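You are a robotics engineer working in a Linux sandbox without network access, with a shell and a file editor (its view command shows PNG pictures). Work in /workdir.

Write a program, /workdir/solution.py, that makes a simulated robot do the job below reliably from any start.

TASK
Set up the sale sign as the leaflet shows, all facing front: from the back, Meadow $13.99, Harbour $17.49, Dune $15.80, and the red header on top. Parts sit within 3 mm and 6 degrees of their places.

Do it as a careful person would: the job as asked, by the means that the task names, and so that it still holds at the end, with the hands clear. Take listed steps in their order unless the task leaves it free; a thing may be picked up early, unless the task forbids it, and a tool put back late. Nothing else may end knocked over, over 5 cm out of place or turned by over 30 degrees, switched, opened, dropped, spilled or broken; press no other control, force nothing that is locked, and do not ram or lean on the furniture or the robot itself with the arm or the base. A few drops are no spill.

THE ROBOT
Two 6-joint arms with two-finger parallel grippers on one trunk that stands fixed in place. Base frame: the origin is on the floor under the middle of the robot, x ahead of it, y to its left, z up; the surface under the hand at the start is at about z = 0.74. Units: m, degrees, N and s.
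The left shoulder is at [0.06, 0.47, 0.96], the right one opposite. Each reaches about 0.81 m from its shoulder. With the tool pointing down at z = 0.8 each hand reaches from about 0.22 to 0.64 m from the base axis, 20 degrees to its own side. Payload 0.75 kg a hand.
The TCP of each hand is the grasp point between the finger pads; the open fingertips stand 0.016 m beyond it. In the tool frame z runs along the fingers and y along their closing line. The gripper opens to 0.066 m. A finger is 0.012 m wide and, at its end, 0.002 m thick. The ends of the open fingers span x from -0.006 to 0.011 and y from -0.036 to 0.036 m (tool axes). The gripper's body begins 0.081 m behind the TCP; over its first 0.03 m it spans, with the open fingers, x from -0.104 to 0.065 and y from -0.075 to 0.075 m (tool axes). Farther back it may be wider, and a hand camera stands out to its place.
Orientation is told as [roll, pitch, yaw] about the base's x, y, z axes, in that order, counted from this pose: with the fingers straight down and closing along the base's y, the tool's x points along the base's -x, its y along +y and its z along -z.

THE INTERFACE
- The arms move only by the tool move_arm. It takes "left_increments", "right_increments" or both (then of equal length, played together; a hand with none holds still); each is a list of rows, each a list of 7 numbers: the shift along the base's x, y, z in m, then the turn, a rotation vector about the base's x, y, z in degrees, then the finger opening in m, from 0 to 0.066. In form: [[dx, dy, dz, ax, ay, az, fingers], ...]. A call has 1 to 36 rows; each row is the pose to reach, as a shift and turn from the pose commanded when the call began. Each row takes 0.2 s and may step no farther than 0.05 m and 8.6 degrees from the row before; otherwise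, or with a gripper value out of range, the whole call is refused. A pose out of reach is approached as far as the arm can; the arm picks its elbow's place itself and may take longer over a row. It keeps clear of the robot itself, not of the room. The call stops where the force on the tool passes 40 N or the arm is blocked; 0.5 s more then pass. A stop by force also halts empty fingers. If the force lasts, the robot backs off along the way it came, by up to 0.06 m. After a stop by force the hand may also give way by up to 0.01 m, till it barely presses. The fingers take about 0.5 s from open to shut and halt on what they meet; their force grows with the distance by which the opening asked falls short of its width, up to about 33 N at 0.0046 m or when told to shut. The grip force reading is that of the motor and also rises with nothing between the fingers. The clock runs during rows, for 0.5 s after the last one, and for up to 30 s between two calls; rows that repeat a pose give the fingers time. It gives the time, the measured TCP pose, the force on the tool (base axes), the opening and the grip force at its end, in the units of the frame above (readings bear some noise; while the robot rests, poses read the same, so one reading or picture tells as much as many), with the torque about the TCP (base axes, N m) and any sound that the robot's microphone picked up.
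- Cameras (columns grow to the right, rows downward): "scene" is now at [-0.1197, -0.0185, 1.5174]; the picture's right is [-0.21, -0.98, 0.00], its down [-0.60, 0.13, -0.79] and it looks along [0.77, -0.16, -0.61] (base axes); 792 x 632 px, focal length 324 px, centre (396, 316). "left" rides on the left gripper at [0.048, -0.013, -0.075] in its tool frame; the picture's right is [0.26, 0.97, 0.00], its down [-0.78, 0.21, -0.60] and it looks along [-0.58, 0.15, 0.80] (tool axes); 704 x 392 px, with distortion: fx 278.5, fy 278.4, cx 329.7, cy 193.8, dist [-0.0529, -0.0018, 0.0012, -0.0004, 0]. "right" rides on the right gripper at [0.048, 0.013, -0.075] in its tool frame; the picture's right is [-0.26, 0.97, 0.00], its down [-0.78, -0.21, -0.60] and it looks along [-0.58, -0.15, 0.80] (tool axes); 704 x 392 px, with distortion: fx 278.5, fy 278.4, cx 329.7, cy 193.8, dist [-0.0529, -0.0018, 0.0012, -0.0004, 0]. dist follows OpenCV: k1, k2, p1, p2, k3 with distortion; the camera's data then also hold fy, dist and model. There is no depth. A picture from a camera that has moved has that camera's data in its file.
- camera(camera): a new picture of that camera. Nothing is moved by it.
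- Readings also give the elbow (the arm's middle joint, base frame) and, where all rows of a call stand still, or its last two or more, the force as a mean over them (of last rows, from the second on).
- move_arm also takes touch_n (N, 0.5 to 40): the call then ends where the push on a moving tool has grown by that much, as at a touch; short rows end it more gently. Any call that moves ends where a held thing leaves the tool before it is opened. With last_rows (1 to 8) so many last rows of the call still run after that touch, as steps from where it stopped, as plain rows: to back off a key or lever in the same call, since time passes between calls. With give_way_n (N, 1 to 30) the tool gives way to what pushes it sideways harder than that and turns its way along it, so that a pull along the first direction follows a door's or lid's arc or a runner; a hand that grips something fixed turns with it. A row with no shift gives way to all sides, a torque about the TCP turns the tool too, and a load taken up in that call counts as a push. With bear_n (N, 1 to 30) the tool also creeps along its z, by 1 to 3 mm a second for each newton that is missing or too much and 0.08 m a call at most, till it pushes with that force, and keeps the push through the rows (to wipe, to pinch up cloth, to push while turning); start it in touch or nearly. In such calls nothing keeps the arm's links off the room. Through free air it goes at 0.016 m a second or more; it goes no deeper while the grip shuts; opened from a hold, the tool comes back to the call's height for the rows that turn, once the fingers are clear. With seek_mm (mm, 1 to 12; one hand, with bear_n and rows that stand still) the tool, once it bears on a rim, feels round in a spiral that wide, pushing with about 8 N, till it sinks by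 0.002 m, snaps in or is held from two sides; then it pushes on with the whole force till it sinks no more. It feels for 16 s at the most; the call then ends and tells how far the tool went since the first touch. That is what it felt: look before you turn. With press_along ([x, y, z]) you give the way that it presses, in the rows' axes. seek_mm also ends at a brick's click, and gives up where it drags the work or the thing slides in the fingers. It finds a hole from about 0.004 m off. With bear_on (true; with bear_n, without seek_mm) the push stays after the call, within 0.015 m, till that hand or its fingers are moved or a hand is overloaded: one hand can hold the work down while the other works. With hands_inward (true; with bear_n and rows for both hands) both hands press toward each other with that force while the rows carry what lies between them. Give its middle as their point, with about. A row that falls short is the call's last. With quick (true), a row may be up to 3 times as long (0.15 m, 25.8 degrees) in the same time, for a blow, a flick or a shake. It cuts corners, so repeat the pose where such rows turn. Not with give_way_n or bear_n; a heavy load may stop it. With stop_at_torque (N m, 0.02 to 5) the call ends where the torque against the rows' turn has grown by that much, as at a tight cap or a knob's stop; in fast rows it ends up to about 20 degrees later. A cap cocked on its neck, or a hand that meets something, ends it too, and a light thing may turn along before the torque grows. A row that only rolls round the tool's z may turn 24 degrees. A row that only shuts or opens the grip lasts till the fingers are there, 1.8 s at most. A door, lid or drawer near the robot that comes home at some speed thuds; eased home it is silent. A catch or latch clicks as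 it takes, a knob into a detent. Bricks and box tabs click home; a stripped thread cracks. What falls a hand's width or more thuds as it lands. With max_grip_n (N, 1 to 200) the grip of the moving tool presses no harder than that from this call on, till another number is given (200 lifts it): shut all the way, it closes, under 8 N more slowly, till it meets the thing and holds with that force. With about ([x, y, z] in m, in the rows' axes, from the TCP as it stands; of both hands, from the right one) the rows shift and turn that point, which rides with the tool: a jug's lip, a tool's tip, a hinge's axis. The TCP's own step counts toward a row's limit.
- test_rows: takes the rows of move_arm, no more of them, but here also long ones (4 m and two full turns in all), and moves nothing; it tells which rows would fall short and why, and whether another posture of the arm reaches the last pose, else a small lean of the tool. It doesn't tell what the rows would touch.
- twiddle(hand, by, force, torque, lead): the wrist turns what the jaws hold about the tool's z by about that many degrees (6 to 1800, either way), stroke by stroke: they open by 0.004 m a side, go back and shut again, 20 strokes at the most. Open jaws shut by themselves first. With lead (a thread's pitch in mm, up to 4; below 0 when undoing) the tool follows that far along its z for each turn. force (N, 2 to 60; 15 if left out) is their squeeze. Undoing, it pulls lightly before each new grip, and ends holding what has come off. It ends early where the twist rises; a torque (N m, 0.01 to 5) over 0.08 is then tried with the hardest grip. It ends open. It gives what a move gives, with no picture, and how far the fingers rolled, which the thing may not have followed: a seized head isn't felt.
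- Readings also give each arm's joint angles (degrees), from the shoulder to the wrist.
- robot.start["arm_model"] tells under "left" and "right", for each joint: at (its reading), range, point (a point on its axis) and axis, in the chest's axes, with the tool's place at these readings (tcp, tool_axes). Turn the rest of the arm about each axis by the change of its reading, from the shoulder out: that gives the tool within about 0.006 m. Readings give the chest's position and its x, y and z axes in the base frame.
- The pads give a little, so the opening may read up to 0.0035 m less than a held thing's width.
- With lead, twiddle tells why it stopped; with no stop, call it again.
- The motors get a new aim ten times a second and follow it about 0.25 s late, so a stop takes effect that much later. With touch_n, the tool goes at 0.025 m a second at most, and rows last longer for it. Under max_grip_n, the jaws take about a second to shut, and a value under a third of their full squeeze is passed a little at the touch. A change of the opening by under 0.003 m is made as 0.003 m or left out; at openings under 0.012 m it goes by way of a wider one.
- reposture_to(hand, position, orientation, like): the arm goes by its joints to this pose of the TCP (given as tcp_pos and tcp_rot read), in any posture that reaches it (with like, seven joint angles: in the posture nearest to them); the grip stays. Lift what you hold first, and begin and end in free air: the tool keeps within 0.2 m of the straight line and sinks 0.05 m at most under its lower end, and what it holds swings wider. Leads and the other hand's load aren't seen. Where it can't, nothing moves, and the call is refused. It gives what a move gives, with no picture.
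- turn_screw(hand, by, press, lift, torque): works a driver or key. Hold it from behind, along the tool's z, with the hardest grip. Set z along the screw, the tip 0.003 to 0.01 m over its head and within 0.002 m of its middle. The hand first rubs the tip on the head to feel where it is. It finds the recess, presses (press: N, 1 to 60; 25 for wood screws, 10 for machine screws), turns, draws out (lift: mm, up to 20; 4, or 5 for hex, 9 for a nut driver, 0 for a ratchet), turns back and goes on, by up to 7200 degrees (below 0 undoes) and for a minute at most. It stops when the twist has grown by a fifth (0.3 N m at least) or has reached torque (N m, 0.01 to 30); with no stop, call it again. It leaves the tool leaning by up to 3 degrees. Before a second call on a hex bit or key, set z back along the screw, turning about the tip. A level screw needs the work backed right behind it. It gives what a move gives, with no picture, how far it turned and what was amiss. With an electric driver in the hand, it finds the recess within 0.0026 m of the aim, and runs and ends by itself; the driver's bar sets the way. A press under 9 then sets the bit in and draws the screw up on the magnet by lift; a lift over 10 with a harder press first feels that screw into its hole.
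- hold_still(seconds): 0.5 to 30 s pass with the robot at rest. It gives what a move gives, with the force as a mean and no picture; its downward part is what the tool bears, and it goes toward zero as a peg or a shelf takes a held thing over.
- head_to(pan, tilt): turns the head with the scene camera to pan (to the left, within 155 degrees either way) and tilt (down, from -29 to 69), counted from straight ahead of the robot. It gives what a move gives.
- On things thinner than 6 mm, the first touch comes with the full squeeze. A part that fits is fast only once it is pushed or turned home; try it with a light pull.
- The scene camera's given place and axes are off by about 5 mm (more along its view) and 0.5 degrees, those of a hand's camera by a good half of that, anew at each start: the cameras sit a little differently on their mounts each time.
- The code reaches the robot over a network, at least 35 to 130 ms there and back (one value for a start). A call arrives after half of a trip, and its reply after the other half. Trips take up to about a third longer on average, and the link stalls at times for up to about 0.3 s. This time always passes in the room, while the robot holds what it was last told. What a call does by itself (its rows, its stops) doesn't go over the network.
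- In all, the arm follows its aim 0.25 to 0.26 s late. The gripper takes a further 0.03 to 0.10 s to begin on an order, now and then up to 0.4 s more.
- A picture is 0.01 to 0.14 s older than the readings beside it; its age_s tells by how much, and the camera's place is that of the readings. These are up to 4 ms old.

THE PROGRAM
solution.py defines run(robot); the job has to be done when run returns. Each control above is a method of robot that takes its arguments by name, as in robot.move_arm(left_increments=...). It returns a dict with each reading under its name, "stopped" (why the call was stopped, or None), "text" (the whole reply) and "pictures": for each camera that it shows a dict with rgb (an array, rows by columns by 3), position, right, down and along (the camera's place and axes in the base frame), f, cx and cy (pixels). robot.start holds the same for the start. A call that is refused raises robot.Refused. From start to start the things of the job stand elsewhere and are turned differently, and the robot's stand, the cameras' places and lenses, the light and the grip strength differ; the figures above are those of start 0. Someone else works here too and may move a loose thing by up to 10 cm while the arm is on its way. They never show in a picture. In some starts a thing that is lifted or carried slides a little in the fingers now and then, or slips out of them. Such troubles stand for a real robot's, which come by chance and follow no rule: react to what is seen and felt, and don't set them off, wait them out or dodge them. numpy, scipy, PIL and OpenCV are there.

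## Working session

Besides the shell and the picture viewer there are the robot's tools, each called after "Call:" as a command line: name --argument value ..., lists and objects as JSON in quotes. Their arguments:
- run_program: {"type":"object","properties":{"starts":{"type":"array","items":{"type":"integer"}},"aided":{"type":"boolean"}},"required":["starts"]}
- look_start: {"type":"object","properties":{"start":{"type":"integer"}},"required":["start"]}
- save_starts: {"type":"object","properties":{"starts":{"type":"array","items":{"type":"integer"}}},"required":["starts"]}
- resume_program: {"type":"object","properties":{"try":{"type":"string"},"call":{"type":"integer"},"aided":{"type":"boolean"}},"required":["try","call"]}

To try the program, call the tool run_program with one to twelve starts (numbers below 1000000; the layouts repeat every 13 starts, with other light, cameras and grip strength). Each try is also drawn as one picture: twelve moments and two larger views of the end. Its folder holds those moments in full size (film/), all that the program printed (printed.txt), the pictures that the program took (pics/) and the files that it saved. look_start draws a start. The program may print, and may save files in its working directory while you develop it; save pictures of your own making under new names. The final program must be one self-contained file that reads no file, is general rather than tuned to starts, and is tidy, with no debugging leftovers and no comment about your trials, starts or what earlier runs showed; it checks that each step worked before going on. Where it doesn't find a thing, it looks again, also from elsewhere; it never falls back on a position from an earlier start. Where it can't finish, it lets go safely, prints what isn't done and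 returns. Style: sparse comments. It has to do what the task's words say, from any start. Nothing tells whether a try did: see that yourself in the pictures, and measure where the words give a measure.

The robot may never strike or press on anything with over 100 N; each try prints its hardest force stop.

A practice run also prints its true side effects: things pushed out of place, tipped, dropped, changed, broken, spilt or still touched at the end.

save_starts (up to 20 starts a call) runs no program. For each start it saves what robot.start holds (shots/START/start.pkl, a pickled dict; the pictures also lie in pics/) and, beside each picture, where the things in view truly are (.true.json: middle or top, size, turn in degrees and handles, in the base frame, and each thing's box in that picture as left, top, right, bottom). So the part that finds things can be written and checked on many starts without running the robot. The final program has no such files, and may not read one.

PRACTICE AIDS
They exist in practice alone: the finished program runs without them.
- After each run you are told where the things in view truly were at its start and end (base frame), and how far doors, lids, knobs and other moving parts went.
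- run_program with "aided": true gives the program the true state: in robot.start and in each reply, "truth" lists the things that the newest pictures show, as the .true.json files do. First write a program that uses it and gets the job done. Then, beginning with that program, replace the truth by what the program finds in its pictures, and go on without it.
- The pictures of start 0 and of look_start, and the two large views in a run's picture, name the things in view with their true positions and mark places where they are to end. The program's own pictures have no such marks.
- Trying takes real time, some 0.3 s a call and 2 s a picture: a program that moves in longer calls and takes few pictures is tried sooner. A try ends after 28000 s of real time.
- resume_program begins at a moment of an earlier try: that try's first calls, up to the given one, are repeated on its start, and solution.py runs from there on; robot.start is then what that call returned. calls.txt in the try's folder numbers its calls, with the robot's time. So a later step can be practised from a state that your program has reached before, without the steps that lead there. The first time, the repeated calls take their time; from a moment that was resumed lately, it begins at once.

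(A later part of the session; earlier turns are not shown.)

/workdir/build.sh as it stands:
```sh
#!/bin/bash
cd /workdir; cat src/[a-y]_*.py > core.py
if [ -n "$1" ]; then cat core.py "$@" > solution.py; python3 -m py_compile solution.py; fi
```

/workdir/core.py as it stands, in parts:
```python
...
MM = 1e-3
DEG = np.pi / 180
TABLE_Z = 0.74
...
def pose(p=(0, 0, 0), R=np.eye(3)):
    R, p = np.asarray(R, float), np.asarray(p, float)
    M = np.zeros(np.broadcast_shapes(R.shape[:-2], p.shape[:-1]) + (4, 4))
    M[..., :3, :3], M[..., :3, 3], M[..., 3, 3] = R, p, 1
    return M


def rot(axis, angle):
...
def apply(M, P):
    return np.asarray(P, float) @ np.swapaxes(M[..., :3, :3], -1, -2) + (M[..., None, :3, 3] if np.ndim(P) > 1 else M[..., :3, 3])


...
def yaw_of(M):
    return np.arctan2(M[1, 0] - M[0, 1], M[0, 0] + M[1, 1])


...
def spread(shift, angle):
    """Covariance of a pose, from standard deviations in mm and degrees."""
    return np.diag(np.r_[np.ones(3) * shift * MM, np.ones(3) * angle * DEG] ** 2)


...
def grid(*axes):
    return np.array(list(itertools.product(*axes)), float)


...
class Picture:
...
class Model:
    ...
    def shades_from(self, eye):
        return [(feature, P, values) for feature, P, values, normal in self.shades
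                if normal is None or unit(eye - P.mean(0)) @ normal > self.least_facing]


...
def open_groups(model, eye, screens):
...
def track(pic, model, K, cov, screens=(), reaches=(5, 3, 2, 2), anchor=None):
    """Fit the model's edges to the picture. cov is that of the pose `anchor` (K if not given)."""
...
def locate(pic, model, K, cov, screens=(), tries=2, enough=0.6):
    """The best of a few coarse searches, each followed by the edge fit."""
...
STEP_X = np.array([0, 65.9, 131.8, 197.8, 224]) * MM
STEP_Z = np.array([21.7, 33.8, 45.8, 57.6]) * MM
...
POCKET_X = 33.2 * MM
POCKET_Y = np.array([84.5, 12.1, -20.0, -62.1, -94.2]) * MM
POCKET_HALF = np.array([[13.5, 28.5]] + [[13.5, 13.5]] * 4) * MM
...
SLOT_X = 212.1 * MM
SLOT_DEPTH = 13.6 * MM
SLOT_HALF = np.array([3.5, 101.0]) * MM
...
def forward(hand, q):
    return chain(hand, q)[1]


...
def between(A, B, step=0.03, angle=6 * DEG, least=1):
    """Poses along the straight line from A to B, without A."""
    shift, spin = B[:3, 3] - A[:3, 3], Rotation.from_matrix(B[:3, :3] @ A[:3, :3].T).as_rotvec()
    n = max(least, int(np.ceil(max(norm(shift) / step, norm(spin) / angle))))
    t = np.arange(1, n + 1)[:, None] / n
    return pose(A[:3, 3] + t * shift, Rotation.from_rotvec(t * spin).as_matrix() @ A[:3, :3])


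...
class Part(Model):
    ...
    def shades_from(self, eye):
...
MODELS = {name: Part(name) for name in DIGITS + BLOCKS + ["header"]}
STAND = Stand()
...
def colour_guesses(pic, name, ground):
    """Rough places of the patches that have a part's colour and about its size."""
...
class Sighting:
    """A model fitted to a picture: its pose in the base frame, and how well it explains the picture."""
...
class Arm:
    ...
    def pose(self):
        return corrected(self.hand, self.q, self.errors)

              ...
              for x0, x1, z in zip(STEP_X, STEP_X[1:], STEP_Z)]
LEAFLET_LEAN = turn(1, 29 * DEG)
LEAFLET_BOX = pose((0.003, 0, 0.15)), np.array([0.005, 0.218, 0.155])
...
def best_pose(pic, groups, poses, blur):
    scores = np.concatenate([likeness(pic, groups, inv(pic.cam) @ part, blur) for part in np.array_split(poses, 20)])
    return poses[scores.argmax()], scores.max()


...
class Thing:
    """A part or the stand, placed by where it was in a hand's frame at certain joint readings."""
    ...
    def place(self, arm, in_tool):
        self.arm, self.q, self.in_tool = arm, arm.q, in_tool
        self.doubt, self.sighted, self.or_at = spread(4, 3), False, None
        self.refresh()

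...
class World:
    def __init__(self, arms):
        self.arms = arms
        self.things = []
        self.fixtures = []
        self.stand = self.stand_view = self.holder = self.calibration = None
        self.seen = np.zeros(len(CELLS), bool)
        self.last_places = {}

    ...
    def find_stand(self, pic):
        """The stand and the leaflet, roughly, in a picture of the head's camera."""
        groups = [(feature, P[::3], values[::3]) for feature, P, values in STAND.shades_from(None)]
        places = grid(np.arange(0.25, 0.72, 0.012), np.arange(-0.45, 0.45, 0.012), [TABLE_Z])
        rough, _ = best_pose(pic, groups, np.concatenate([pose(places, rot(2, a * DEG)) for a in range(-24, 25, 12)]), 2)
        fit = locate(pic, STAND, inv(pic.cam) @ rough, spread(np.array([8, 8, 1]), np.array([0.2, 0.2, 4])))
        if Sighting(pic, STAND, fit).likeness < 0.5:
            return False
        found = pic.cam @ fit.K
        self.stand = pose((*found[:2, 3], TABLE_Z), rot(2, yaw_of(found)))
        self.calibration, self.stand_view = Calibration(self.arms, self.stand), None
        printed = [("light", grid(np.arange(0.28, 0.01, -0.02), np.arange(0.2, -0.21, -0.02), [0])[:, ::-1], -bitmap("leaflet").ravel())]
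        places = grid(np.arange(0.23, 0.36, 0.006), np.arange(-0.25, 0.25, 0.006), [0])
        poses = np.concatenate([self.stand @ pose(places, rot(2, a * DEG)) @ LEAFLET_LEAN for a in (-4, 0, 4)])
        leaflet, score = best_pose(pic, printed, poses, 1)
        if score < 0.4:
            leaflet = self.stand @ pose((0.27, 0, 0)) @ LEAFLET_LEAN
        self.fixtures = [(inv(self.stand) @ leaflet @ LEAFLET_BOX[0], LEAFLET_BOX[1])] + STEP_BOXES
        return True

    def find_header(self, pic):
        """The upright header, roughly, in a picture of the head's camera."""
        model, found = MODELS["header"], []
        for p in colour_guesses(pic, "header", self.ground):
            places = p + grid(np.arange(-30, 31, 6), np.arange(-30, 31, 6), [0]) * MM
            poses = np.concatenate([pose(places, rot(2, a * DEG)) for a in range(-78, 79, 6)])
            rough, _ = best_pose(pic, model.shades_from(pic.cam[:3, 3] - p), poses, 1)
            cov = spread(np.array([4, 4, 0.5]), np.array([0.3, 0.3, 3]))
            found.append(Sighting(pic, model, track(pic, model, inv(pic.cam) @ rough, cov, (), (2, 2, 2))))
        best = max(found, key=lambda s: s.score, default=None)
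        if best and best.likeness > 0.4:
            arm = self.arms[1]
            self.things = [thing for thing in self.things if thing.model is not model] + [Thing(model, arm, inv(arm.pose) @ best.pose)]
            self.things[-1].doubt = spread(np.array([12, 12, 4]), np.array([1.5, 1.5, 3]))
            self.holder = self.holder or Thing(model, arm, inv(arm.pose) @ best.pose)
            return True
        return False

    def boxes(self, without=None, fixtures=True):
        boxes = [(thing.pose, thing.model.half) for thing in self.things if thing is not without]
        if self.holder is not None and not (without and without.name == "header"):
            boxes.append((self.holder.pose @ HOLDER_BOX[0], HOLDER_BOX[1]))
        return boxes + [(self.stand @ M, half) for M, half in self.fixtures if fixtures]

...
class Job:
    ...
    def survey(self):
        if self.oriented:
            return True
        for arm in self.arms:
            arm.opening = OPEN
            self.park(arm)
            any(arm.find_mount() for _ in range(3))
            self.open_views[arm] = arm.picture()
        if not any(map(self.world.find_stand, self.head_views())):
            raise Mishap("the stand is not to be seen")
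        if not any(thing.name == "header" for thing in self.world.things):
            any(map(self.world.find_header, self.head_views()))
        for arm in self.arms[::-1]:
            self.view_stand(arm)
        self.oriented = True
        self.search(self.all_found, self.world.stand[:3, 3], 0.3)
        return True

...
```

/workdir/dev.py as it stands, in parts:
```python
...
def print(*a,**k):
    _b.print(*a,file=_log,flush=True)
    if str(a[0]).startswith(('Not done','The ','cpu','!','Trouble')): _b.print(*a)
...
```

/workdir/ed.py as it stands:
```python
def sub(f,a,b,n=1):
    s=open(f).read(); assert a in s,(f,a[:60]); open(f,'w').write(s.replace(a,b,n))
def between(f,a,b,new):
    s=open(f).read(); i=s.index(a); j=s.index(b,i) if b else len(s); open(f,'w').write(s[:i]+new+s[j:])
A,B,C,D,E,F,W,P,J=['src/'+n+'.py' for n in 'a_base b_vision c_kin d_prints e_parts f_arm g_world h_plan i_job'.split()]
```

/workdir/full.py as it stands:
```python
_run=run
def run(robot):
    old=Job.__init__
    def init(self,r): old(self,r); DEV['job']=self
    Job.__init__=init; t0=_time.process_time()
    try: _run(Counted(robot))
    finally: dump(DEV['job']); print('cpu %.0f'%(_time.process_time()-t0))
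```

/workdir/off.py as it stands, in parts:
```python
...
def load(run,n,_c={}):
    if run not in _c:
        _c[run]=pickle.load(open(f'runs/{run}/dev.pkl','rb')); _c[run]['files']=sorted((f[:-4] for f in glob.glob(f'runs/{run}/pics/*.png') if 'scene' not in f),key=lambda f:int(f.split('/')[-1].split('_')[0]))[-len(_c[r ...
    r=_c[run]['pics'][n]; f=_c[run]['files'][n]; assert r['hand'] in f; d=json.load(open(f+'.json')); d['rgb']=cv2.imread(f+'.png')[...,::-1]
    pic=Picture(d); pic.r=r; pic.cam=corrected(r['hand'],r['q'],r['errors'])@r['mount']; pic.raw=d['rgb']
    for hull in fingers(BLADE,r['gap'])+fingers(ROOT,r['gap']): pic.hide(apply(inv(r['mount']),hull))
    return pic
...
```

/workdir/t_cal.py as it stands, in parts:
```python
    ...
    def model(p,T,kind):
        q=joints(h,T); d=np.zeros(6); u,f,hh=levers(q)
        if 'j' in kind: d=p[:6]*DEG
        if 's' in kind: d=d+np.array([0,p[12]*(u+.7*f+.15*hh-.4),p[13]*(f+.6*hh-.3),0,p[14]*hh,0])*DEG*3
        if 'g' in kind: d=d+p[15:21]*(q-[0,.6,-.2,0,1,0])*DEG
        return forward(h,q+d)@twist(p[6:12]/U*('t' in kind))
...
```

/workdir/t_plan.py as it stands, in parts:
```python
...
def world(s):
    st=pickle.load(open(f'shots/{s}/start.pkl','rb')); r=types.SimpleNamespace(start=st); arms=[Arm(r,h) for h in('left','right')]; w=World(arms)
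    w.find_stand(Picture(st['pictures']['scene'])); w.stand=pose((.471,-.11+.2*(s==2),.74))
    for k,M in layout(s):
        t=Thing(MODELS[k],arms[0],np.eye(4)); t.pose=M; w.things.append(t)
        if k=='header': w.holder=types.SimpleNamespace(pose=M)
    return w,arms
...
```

View /workdir/v/a.png

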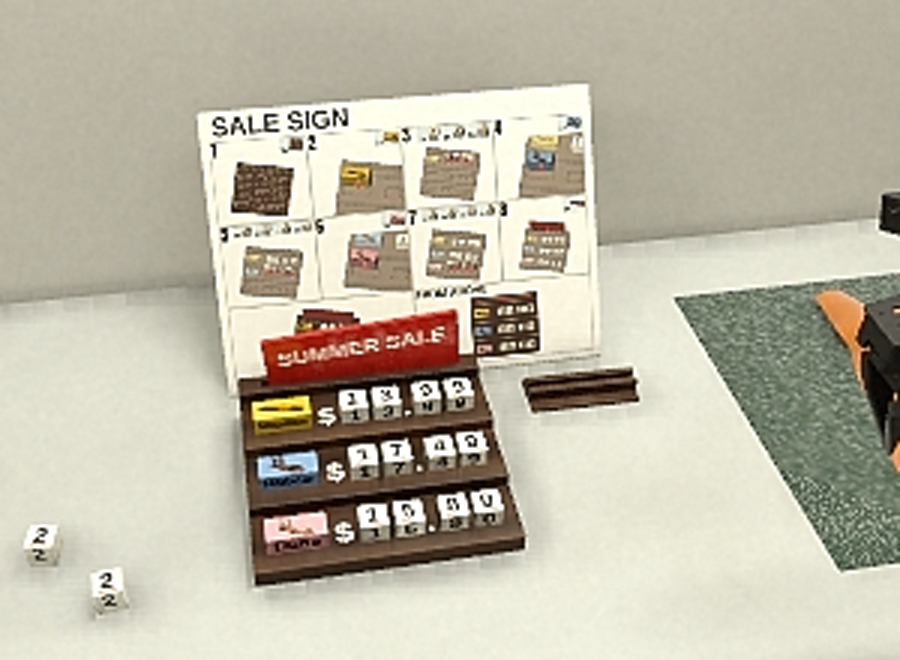

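```bash
cd /workdir; cat > /tmp/e4.py <<'E'
from ed import *
sub(W,'''LEAFLET_LEAN =''','''PART_BOXES = [(pose((x + POCKET_X, y, z + 6 * MM)), np.r_[half, 15 * MM])
              for x, z in zip(STEP_X[:3], STEP_Z) for y, half in zip(POCKET_Y, POCKET_HALF)]
PART_BOXES.append((pose((SLOT_X, 0, STEP_Z[3] + 0.03)), np.r_[SLOT_HALF, 0.03]))
LEAFLET_LEAN =''')
between(W,'''        groups = [(feature, P[::3]''','''        found = pic.cam @ fit.K''','''        eye = pic.cam[:3, 3] - (0.47, 0, TABLE_Z)
        groups = [(feature, P[::2], values[::2]) for feature, P, values in open_groups(STAND, eye, PART_BOXES)]
        places = grid(np.arange(0.25, 0.72, 0.012), np.arange(-0.45, 0.45, 0.012), [TABLE_Z])
        rough, _ = best_pose(pic, groups, np.concatenate([pose(places, rot(2, a * DEG)) for a in range(-24, 25, 12)]), 2)
        fit = locate(pic, STAND, inv(pic.cam) @ rough, spread(np.array([8, 8, 1]), np.array([0.2, 0.2, 4])), PART_BOXES)
        if Sighting(pic, STAND, fit, PART_BOXES).likeness < 0.5:
            return False
''')
E
python3 /tmp/e4.py; ./build.sh dev.py full.py; cat > t_fs.py <<'E'
from core import *
import json,glob,types,core
fs=[sorted(glob.glob(d+'/pics/*scene.png'))[1] for d in sorted(glob.glob('runs/01[45]*'))]+sorted(glob.glob('runs/016_start8/pics/*scene.png'))[:4]
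old=core.Sighting
class S(old):
    def __init__(s,*a): old.__init__(s,*a); print('%.2f/%.2f'%(s.likeness,s.fit.support),end=' ')
core.Sighting=S
for f in fs:
    d=json.load(open(f[:-3]+'json')); d['rgb']=cv2.imread(f)[...,::-1]
    w=World([types.SimpleNamespace(errors=np.zeros(15))]*2); ok=w.find_stand(Picture(d))
    print(f[5:],ok and ((w.stand[:2,3]*1e3).round(),round(yaw_of(w.stand)/DEG,1),(w.fixtures[0][0][:3,3]*1e3).round()))
E
python3 t_fs.py
```

```text
0.78/0.98 014_start1/pics/011_scene.png (array([ 477., -112.]), np.float64(0.4), array([353.,  50., 130.]))
0.78/0.97 014_start11/pics/012_scene.png (array([ 475., -117.]), np.float64(-0.2), array([353.,  81., 130.]))
0.82/0.96 014_start2/pics/011_scene.png (array([470.,  94.]), np.float64(-0.1), array([347., -21., 130.]))
0.78/0.99 015_start3/pics/011_scene.png (array([ 478., -112.]), np.float64(0.3), array([341.,  33., 130.]))
0.79/0.99 015_start4/pics/012_scene.png (array([ 476., -110.]), np.float64(0.3), array([353.,  -5., 130.]))
0.80/0.99 015_start5/pics/013_scene.png (array([ 469., -108.]), np.float64(0.3), array([347.,  19., 130.]))
0.81/0.96 015_start6/pics/012_scene.png (array([ 482., -108.]), np.float64(-0.0), array([ 353., -100.,  130.]))
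0.80/0.98 015_start7/pics/012_scene.png (array([ 472., -111.]), np.float64(-0.1), array([335.,  32., 130.]))
0.80/0.98 015_start8/pics/014_scene.png (array([ 473., -104.]), np.float64(-0.0), array([347., -70., 130.]))
0.85/0.94 016_start8/pics/699_scene.png (array([ 473., -104.]), np.float64(0.1), array([347., -69., 130.]))
0.85/0.96 016_start8/pics/701_scene.png (array([ 476., -104.]), np.float64(0.1), array([347., -69., 130.]))
0.84/0.93 016_start8/pics/703_scene.png (array([ 469., -104.]), np.float64(-0.1), array([347., -69., 130.]))
0.83/0.94 016_start8/pics/705_scene.png (array([ 465., -106.]), np.float64(-0.1), array([347., -75., 130.]))
```

Call:
resume_program --try "015_start8" --call 628 --aided true

```text
start 8: the program ran to its end; ended at 1271 s after 121 calls; force stops 0; side effects: none; picture: runs/017_start8/film.png
truly, at the start (base frame, m): dune style block middle [0.419, -0.303, 0.754], turned -115.0 degrees; harbour style block middle [0.594, -0.456, 0.754], turned -93.0 degrees; meadow style block middle [0.601, -0.29, 0.754], turned -81.0 degrees; number one cube middle [0.436, 0.013, 0.754], turned -109.0 degrees; number five cube middle [0.684, 0.133, 0.754], turned -120.0 degrees; number eight cube middle [0.633, 0.089, 0.754], turned -64.0 degrees; number zero cube middle [0.511, -0.28, 0.754], turned -66.0 degrees; number one cube middle [0.597, -0.364, 0.754], turned -124.0 degrees; number seven cube middle [0.536, 0.084, 0.754], turned -113.0 degrees; number four cube middle [0.594, 0.151, 0.754], turned -122.0 degrees; number nine cube middle [0.443, 0.067, 0.754], turned -82.0 degrees; number one cube middle [0.347, 0.244, 0.754], turned -117.0 degrees; number three cube middle [0.477, 0.269, 0.754], turned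 -55.0 degrees; number nine cube middle [0.391, 0.176, 0.754], turned -82.0 degrees; number nine cube middle [0.613, 0.314, 0.754], turned -109.0 degrees; sale header middle [0.663, -0.351, 0.781], turned -87.0 degrees
truly, at the end (base frame, m): dune style block middle [0.504, -0.027, 0.767], turned -90.0 degrees; harbour style block middle [0.57, -0.026, 0.779], turned -90.0 degrees; meadow style block middle [0.636, -0.026, 0.791], turned -90.0 degrees; number one cube middle [0.57, -0.098, 0.779], turned -91.0 degrees; number five cube middle [0.504, -0.13, 0.767], turned -90.0 degrees; number eight cube middle [0.504, -0.172, 0.767], turned -90.0 degrees; number zero cube middle [0.504, -0.204, 0.767], turned -91.0 degrees; number one cube middle [0.637, -0.097, 0.791], turned -90.0 degrees; number seven cube middle [0.57, -0.13, 0.779], turned -90.0 degrees; number four cube middle [0.57, -0.172, 0.779], turned -90.0 degrees; number nine cube middle [0.637, -0.171, 0.791], turned -90.0 degrees; number one cube middle [0.505, -0.097, 0.767], turned -90.0 degrees; number three cube middle [0.636, -0.13, 0.791], turned -90.0 degrees; number nine cube middle [0.636, -0.204, 0.791], turned -90.0 degrees; number nine cube middle [0.57, -0.204, 0.779], turned -91.0 degrees; sale header middle [0.682, -0.114, 0.826], turned -90.0 degrees
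Not done: the header
cpu 43
```

```bash
cd /workdir; cut -c1-150 runs/017_start8/log.txt | uniq | head -90
```

```text
L0 c14 r []
L1 c16 r S0.69/1363 []
L2 c18 r S0.67/701 [9 9 har]
L3 c20 r [9 9 4 0 9 8 7 3 1 dun]
L4 c22 r S0.77/952 [4 9 7 3 1 dun 1 mea]
L5 c26 l S0.84/1071 []
L6 c28 l S0.85/911 [9 9 har 4 0 9 8 7 1 1 5]
L7 c30 l S0.82/604 [har 8 1 mea 1 5]
===== meadow in the back row c30
===== 1 in the back row c30
===== 3 in the back row c30
===== 9 in the back row c30
===== harbour in the middle row c30
===== 1 in the middle row c30
===== 7 in the middle row c30
===== 4 in the middle row c30
===== 9 in the middle row c30
===== dune in the front row c30
===== 1 in the front row c30
===== 5 in the front row c30
===== 8 in the front row c30
===== 0 in the front row c30
===== the header c30
  -- view c30
L8 c34 r S0.92/1086 [9 9 1 5]
  -- view c38
L9 c40 r S0.92/1271 [9 9 9 1 5]
  -- view c44
L10 c46 r S0.93/1272 [9 9 9 1 5]
  -- inspect c50
  -- view c50
L11 c52 r S0.92/1127 [9 9 3 1 mea]
  -- view c52
L12 c54 r S0.90/1620 [9 9 har 7 1 mea 2]
  -- view c54
L13 c56 r S0.94/1802 [9 9 har 4 9 7 3 1]
  -- view c56
L14 c58 r S0.95/1939 [9 9 4 0 9 8 1 5]
  -- view c58
L15 c60 r S0.84/2048 [har 8 dun mea 1 5 2]
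===== meadow in the back row c60
===== 1 in the back row c60
===== 3 in the back row c60
===== 9 in the back row c60
===== harbour in the middle row c60
===== 1 in the middle row c60
===== 7 in the middle row c60
===== 4 in the middle row c60
===== 9 in the middle row c60
===== dune in the front row c60
===== 1 in the front row c60
===== 5 in the front row c60
===== 8 in the front row c60
===== 0 in the front row c60
===== the header c60
  -- view c60
L16 c62 r S0.93/1235 [9 9 9 1 5]
  -- view c66
L17 c68 r S0.93/1268 [9 9 9 1 5]
  -- view c72
L18 c74 r S0.93/1239 [9 9 9 1 5]
  -- inspect c78
  -- view c78
L19 c80 r S0.95/1123 [9 9 3 1 mea]
  -- view c80
L20 c82 r S0.88/1672 [9 9 har 7 1 mea 2]
  -- view c82
L21 c84 r S0.94/1792 [9 9 har 4 9 7 3 1]
  -- view c84
L22 c86 r S0.93/1977 [9 9 4 0 9 8 1 5]
  -- view c86
L23 c88 r S0.84/2055 [har 8 dun mea 1 5 2]
===== meadow in the back row c88
===== 1 in the back row c88
===== 3 in the back row c88
===== 9 in the back row c88
===== harbour in the middle row c88
===== 1 in the middle row c88
===== 7 in the middle row c88
===== 4 in the middle row c88
===== 9 in the middle row c88
===== dune in the front row c88
===== 1 in the front row c88
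===== 5 in the front row c88
===== 8 in the front row c88
===== 0 in the front row c88
===== the header c88
  -- view c88
L24 c90 r S0.93/1246 [9 9 9 1 5]
  -- view c94
```

```bash
cd /workdir; cat > /tmp/e5.py <<'E'
from ed import *
between(W,'''        model, found = MODELS["header"], []''','''    def boxes(''','''        model, found = MODELS["header"], []
        in_slot = apply(self.stand, (SLOT_X, 0, STEP_Z[3] - SLOT_DEPTH + model.half[2]))
        for p in colour_guesses(pic, "header", self.ground) + [in_slot]:
            places = p + grid(np.arange(-30, 31, 6), np.arange(-30, 31, 6), [0]) * MM
            poses = np.concatenate([pose(places, rot(2, a * DEG)) for a in range(-78, 79, 6)])
            rough, _ = best_pose(pic, model.shades_from(pic.cam[:3, 3] - p), poses, 1)
            cov = spread(np.array([4, 4, 0.5]), np.array([0.3, 0.3, 3]))
            found.append(Sighting(pic, model, track(pic, model, inv(pic.cam) @ rough, cov, (), (2, 2, 2))))
        best, arm = max(found, key=lambda s: s.score), self.arms[1]
        if best.likeness < 0.4:
            return False
        in_tool = inv(arm.pose) @ best.pose
        self.holder = self.holder or Thing(model, arm, in_tool)
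        self.header = self.header or Thing(model, arm, in_tool)
        self.header.place(arm, in_tool)
        self.header.doubt = spread(np.array([12, 12, 4]), np.array([1.5, 1.5, 3]))
        self.things = [thing for thing in self.things if thing is not self.header] + [self.header]
        return True

''')
sub(W,"self.stand = self.stand_view = self.holder = self.calibration = None","self.stand = self.stand_view = self.header = self.holder = self.calibration = None")
sub(J,'''        if not any(thing.name == "header" for thing in self.world.things):''','''        if self.world.header not in self.world.things:''')
E
python3 /tmp/e5.py; ./build.sh dev.py full.py; cat > t_fs.py <<'E'
from core import *
import json,glob,types,core
fs=[sorted(glob.glob(d+'/pics/*scene.png'))[1] for d in sorted(glob.glob('runs/01[45]*'))]+sorted(glob.glob('runs/016_start8/pics/*scene.png'))[:4]
old=core.Sighting
class S(old):
    def __init__(s,*a): old.__init__(s,*a); print('%.2f/%.2f'%(s.likeness,s.fit.support),end=' ')
core.Sighting=S
q=np.array([0,.5,0,0,1,0.])
for f in fs:
    d=json.load(open(f[:-3]+'json')); d['rgb']=cv2.imread(f)[...,::-1]
    w=World([types.SimpleNamespace(errors=np.zeros(15),q=q,hand='right',pose=forward('right',q))]*2); pic=Picture(d); w.find_stand(pic); ok=w.find_header(pic)
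    print(f[5:16],ok and ((w.header.pose[:3,3]*1e3).round(),round(float(yaw_of(w.header.pose)/DEG),1)))
E
python3 t_fs.py
```

```text
0.78/0.98 0.76/0.68 0.15/0.48 014_start1/ (array([ 705., -378.,  781.]), 32.7)
0.78/0.97 0.75/0.89 0.18/0.39 014_start11 (array([ 781., -374.,  781.]), 18.0)
0.82/0.96 0.80/0.93 0.25/0.60 014_start2/ (array([ 668., -180.,  781.]), -7.8)
0.78/0.99 0.82/0.90 0.13/0.49 015_start3/ (array([ 685., -396.,  781.]), -6.6)
0.79/0.99 0.76/0.80 0.22/0.60 015_start4/ (array([ 689., -392.,  781.]), -11.6)
0.80/0.99 0.79/0.82 0.26/0.54 015_start5/ (array([ 680., -381.,  781.]), -2.5)
0.81/0.96 0.77/0.92 0.17/0.54 015_start6/ (array([ 694., -395.,  781.]), -0.1)
0.80/0.98 0.78/0.91 0.21/0.51 015_start7/ (array([ 699., -373.,  781.]), 6.4)
0.80/0.98 0.74/0.86 0.19/0.56 015_start8/ (array([ 675., -350.,  781.]), 0.3)
0.85/0.94 0.55/0.66 0.68/0.56 016_start8/ (array([ 701., -109.,  819.]), 3.9)
0.85/0.96 0.56/0.68 0.67/0.55 016_start8/ (array([ 705., -109.,  819.]), 4.6)
0.84/0.93 0.57/0.68 0.57/0.65 016_start8/ (array([ 743., -128.,  781.]), 4.1)
0.83/0.94 0.54/0.65 0.55/0.70 016_start8/ (array([ 686., -112.,  819.]), -1.5)
```

Call:
resume_program --try "015_start8" --call 628 --aided true

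```text
start 8: the program ran to its end; ended at 1274 s after 126 calls; force stops 0; side effects: none; picture: runs/018_start8/film.png
truly, at the start (base frame, m): dune style block middle [0.419, -0.303, 0.754], turned -115.0 degrees; harbour style block middle [0.594, -0.456, 0.754], turned -93.0 degrees; meadow style block middle [0.601, -0.29, 0.754], turned -81.0 degrees; number one cube middle [0.436, 0.013, 0.754], turned -109.0 degrees; number five cube middle [0.684, 0.133, 0.754], turned -120.0 degrees; number eight cube middle [0.633, 0.089, 0.754], turned -64.0 degrees; number zero cube middle [0.511, -0.28, 0.754], turned -66.0 degrees; number one cube middle [0.597, -0.364, 0.754], turned -124.0 degrees; number seven cube middle [0.536, 0.084, 0.754], turned -113.0 degrees; number four cube middle [0.594, 0.151, 0.754], turned -122.0 degrees; number nine cube middle [0.443, 0.067, 0.754], turned -82.0 degrees; number one cube middle [0.347, 0.244, 0.754], turned -117.0 degrees; number three cube middle [0.477, 0.269, 0.754], turned -55.0 degrees; number nine cube middle [0.391, 0.176, 0.754], turned -82.0 degrees; number nine cube middle [0.613, 0.314, 0.754], turned -109.0 degrees; sale header middle [0.663, -0.351, 0.781], turned -87.0 degrees
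truly, at the end (base frame, m): dune style block middle [0.504, -0.026, 0.767], turned -90.0 degrees; harbour style block middle [0.57, -0.026, 0.779], turned -90.0 degrees; meadow style block middle [0.636, -0.026, 0.791], turned -90.0 degrees; number one cube middle [0.57, -0.098, 0.779], turned -91.0 degrees; number five cube middle [0.504, -0.13, 0.767], turned -90.0 degrees; number eight cube middle [0.504, -0.172, 0.767], turned -90.0 degrees; number zero cube middle [0.504, -0.204, 0.767], turned -91.0 degrees; number one cube middle [0.636, -0.097, 0.791], turned -90.0 degrees; number seven cube middle [0.57, -0.13, 0.779], turned -90.0 degrees; number four cube middle [0.57, -0.172, 0.779], turned -90.0 degrees; number nine cube middle [0.636, -0.171, 0.791], turned -90.0 degrees; number one cube middle [0.505, -0.097, 0.767], turned -90.0 degrees; number three cube middle [0.636, -0.13, 0.791], turned -90.0 degrees; number nine cube middle [0.636, -0.204, 0.791], turned -90.0 degrees; number nine cube middle [0.57, -0.204, 0.779], turned -91.0 degrees; sale header middle [0.682, -0.109, 0.819], turned -90.0 degrees
The sign is set up.
cpu 28
```

```bash
cd /workdir; d=$(ls -d runs/* | tail -1); awk '/===== the header/,0' $d/log.txt | cut -c1-150 | head -30
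```

```text
===== the header c99
  -- view c99
L28 c101 r S0.98/347 [hea] off[-0.4 -4.7  7.1 -3.5 -0.2  0.7]
  -- straighten c101
  -- reach c101
L29 c103 r S0.92/1226 [hea 7 1 9 3] off[-3.6 -9.5 10.4 -5.2  0.9 -1. ]
  -- view c111
L30 c113 r S0.94/2099 [hea 5 9 4 1 9 9 8 1 3] off[-0.9 -0.5 -0.1  0.3 -0.3  0.3]
  -- inspect c113
  -- view c113
L31 c115 r S0.94/1975 [hea 5 9 4 1 9 9 8 1 3] off[ 0.1  1.2 -0.5  0.3 -0.4  0.3]
  -- view c115
L32 c117 r S0.94/1979 [hea 9 4 7 1 9 har 1 3] off[-0.2  0.6 -0.3 -0.2  0.  -0.1]
  -- view c117
L33 c119 r S0.89/2024 [hea 5 1 dun har 8 mea 2] off[-0.3  1.  -0.8 -0.1 -0.1 -0.2]
  -- view c119
L34 c121 r S0.96/1979 [hea 5 9 4 1 9 9 8 0] off[-0.8  1.  -0.5 -0.4 -0.5  0. ]
The sign is set up.
left off [ 0.9  0.5 -0.9 -3.1 -1.2  0.3] gain [ 0.  -0.1  0.2  0.   0.  -0. ] shift [ 0.2  1.1 -0.8]
right off [-0.6 -0.   0.2  0.1 -0.4  0.6] gain [0.1 0.1 0.1 0.3 0.1 0.1] shift [ 4.7 -1.8 -1.1]
stand [ 474.2 -114.    -0.5]
hea(685,-114,818,0) 5(506,-134,767,0) 9(572,-208,779,-1) 4(572,-176,779,0) 1(508,-101,767,0) 7(572,-134,779,0) 1(573,-102,779,0) 9(637,-209,791,0) dun
cpu 28
```

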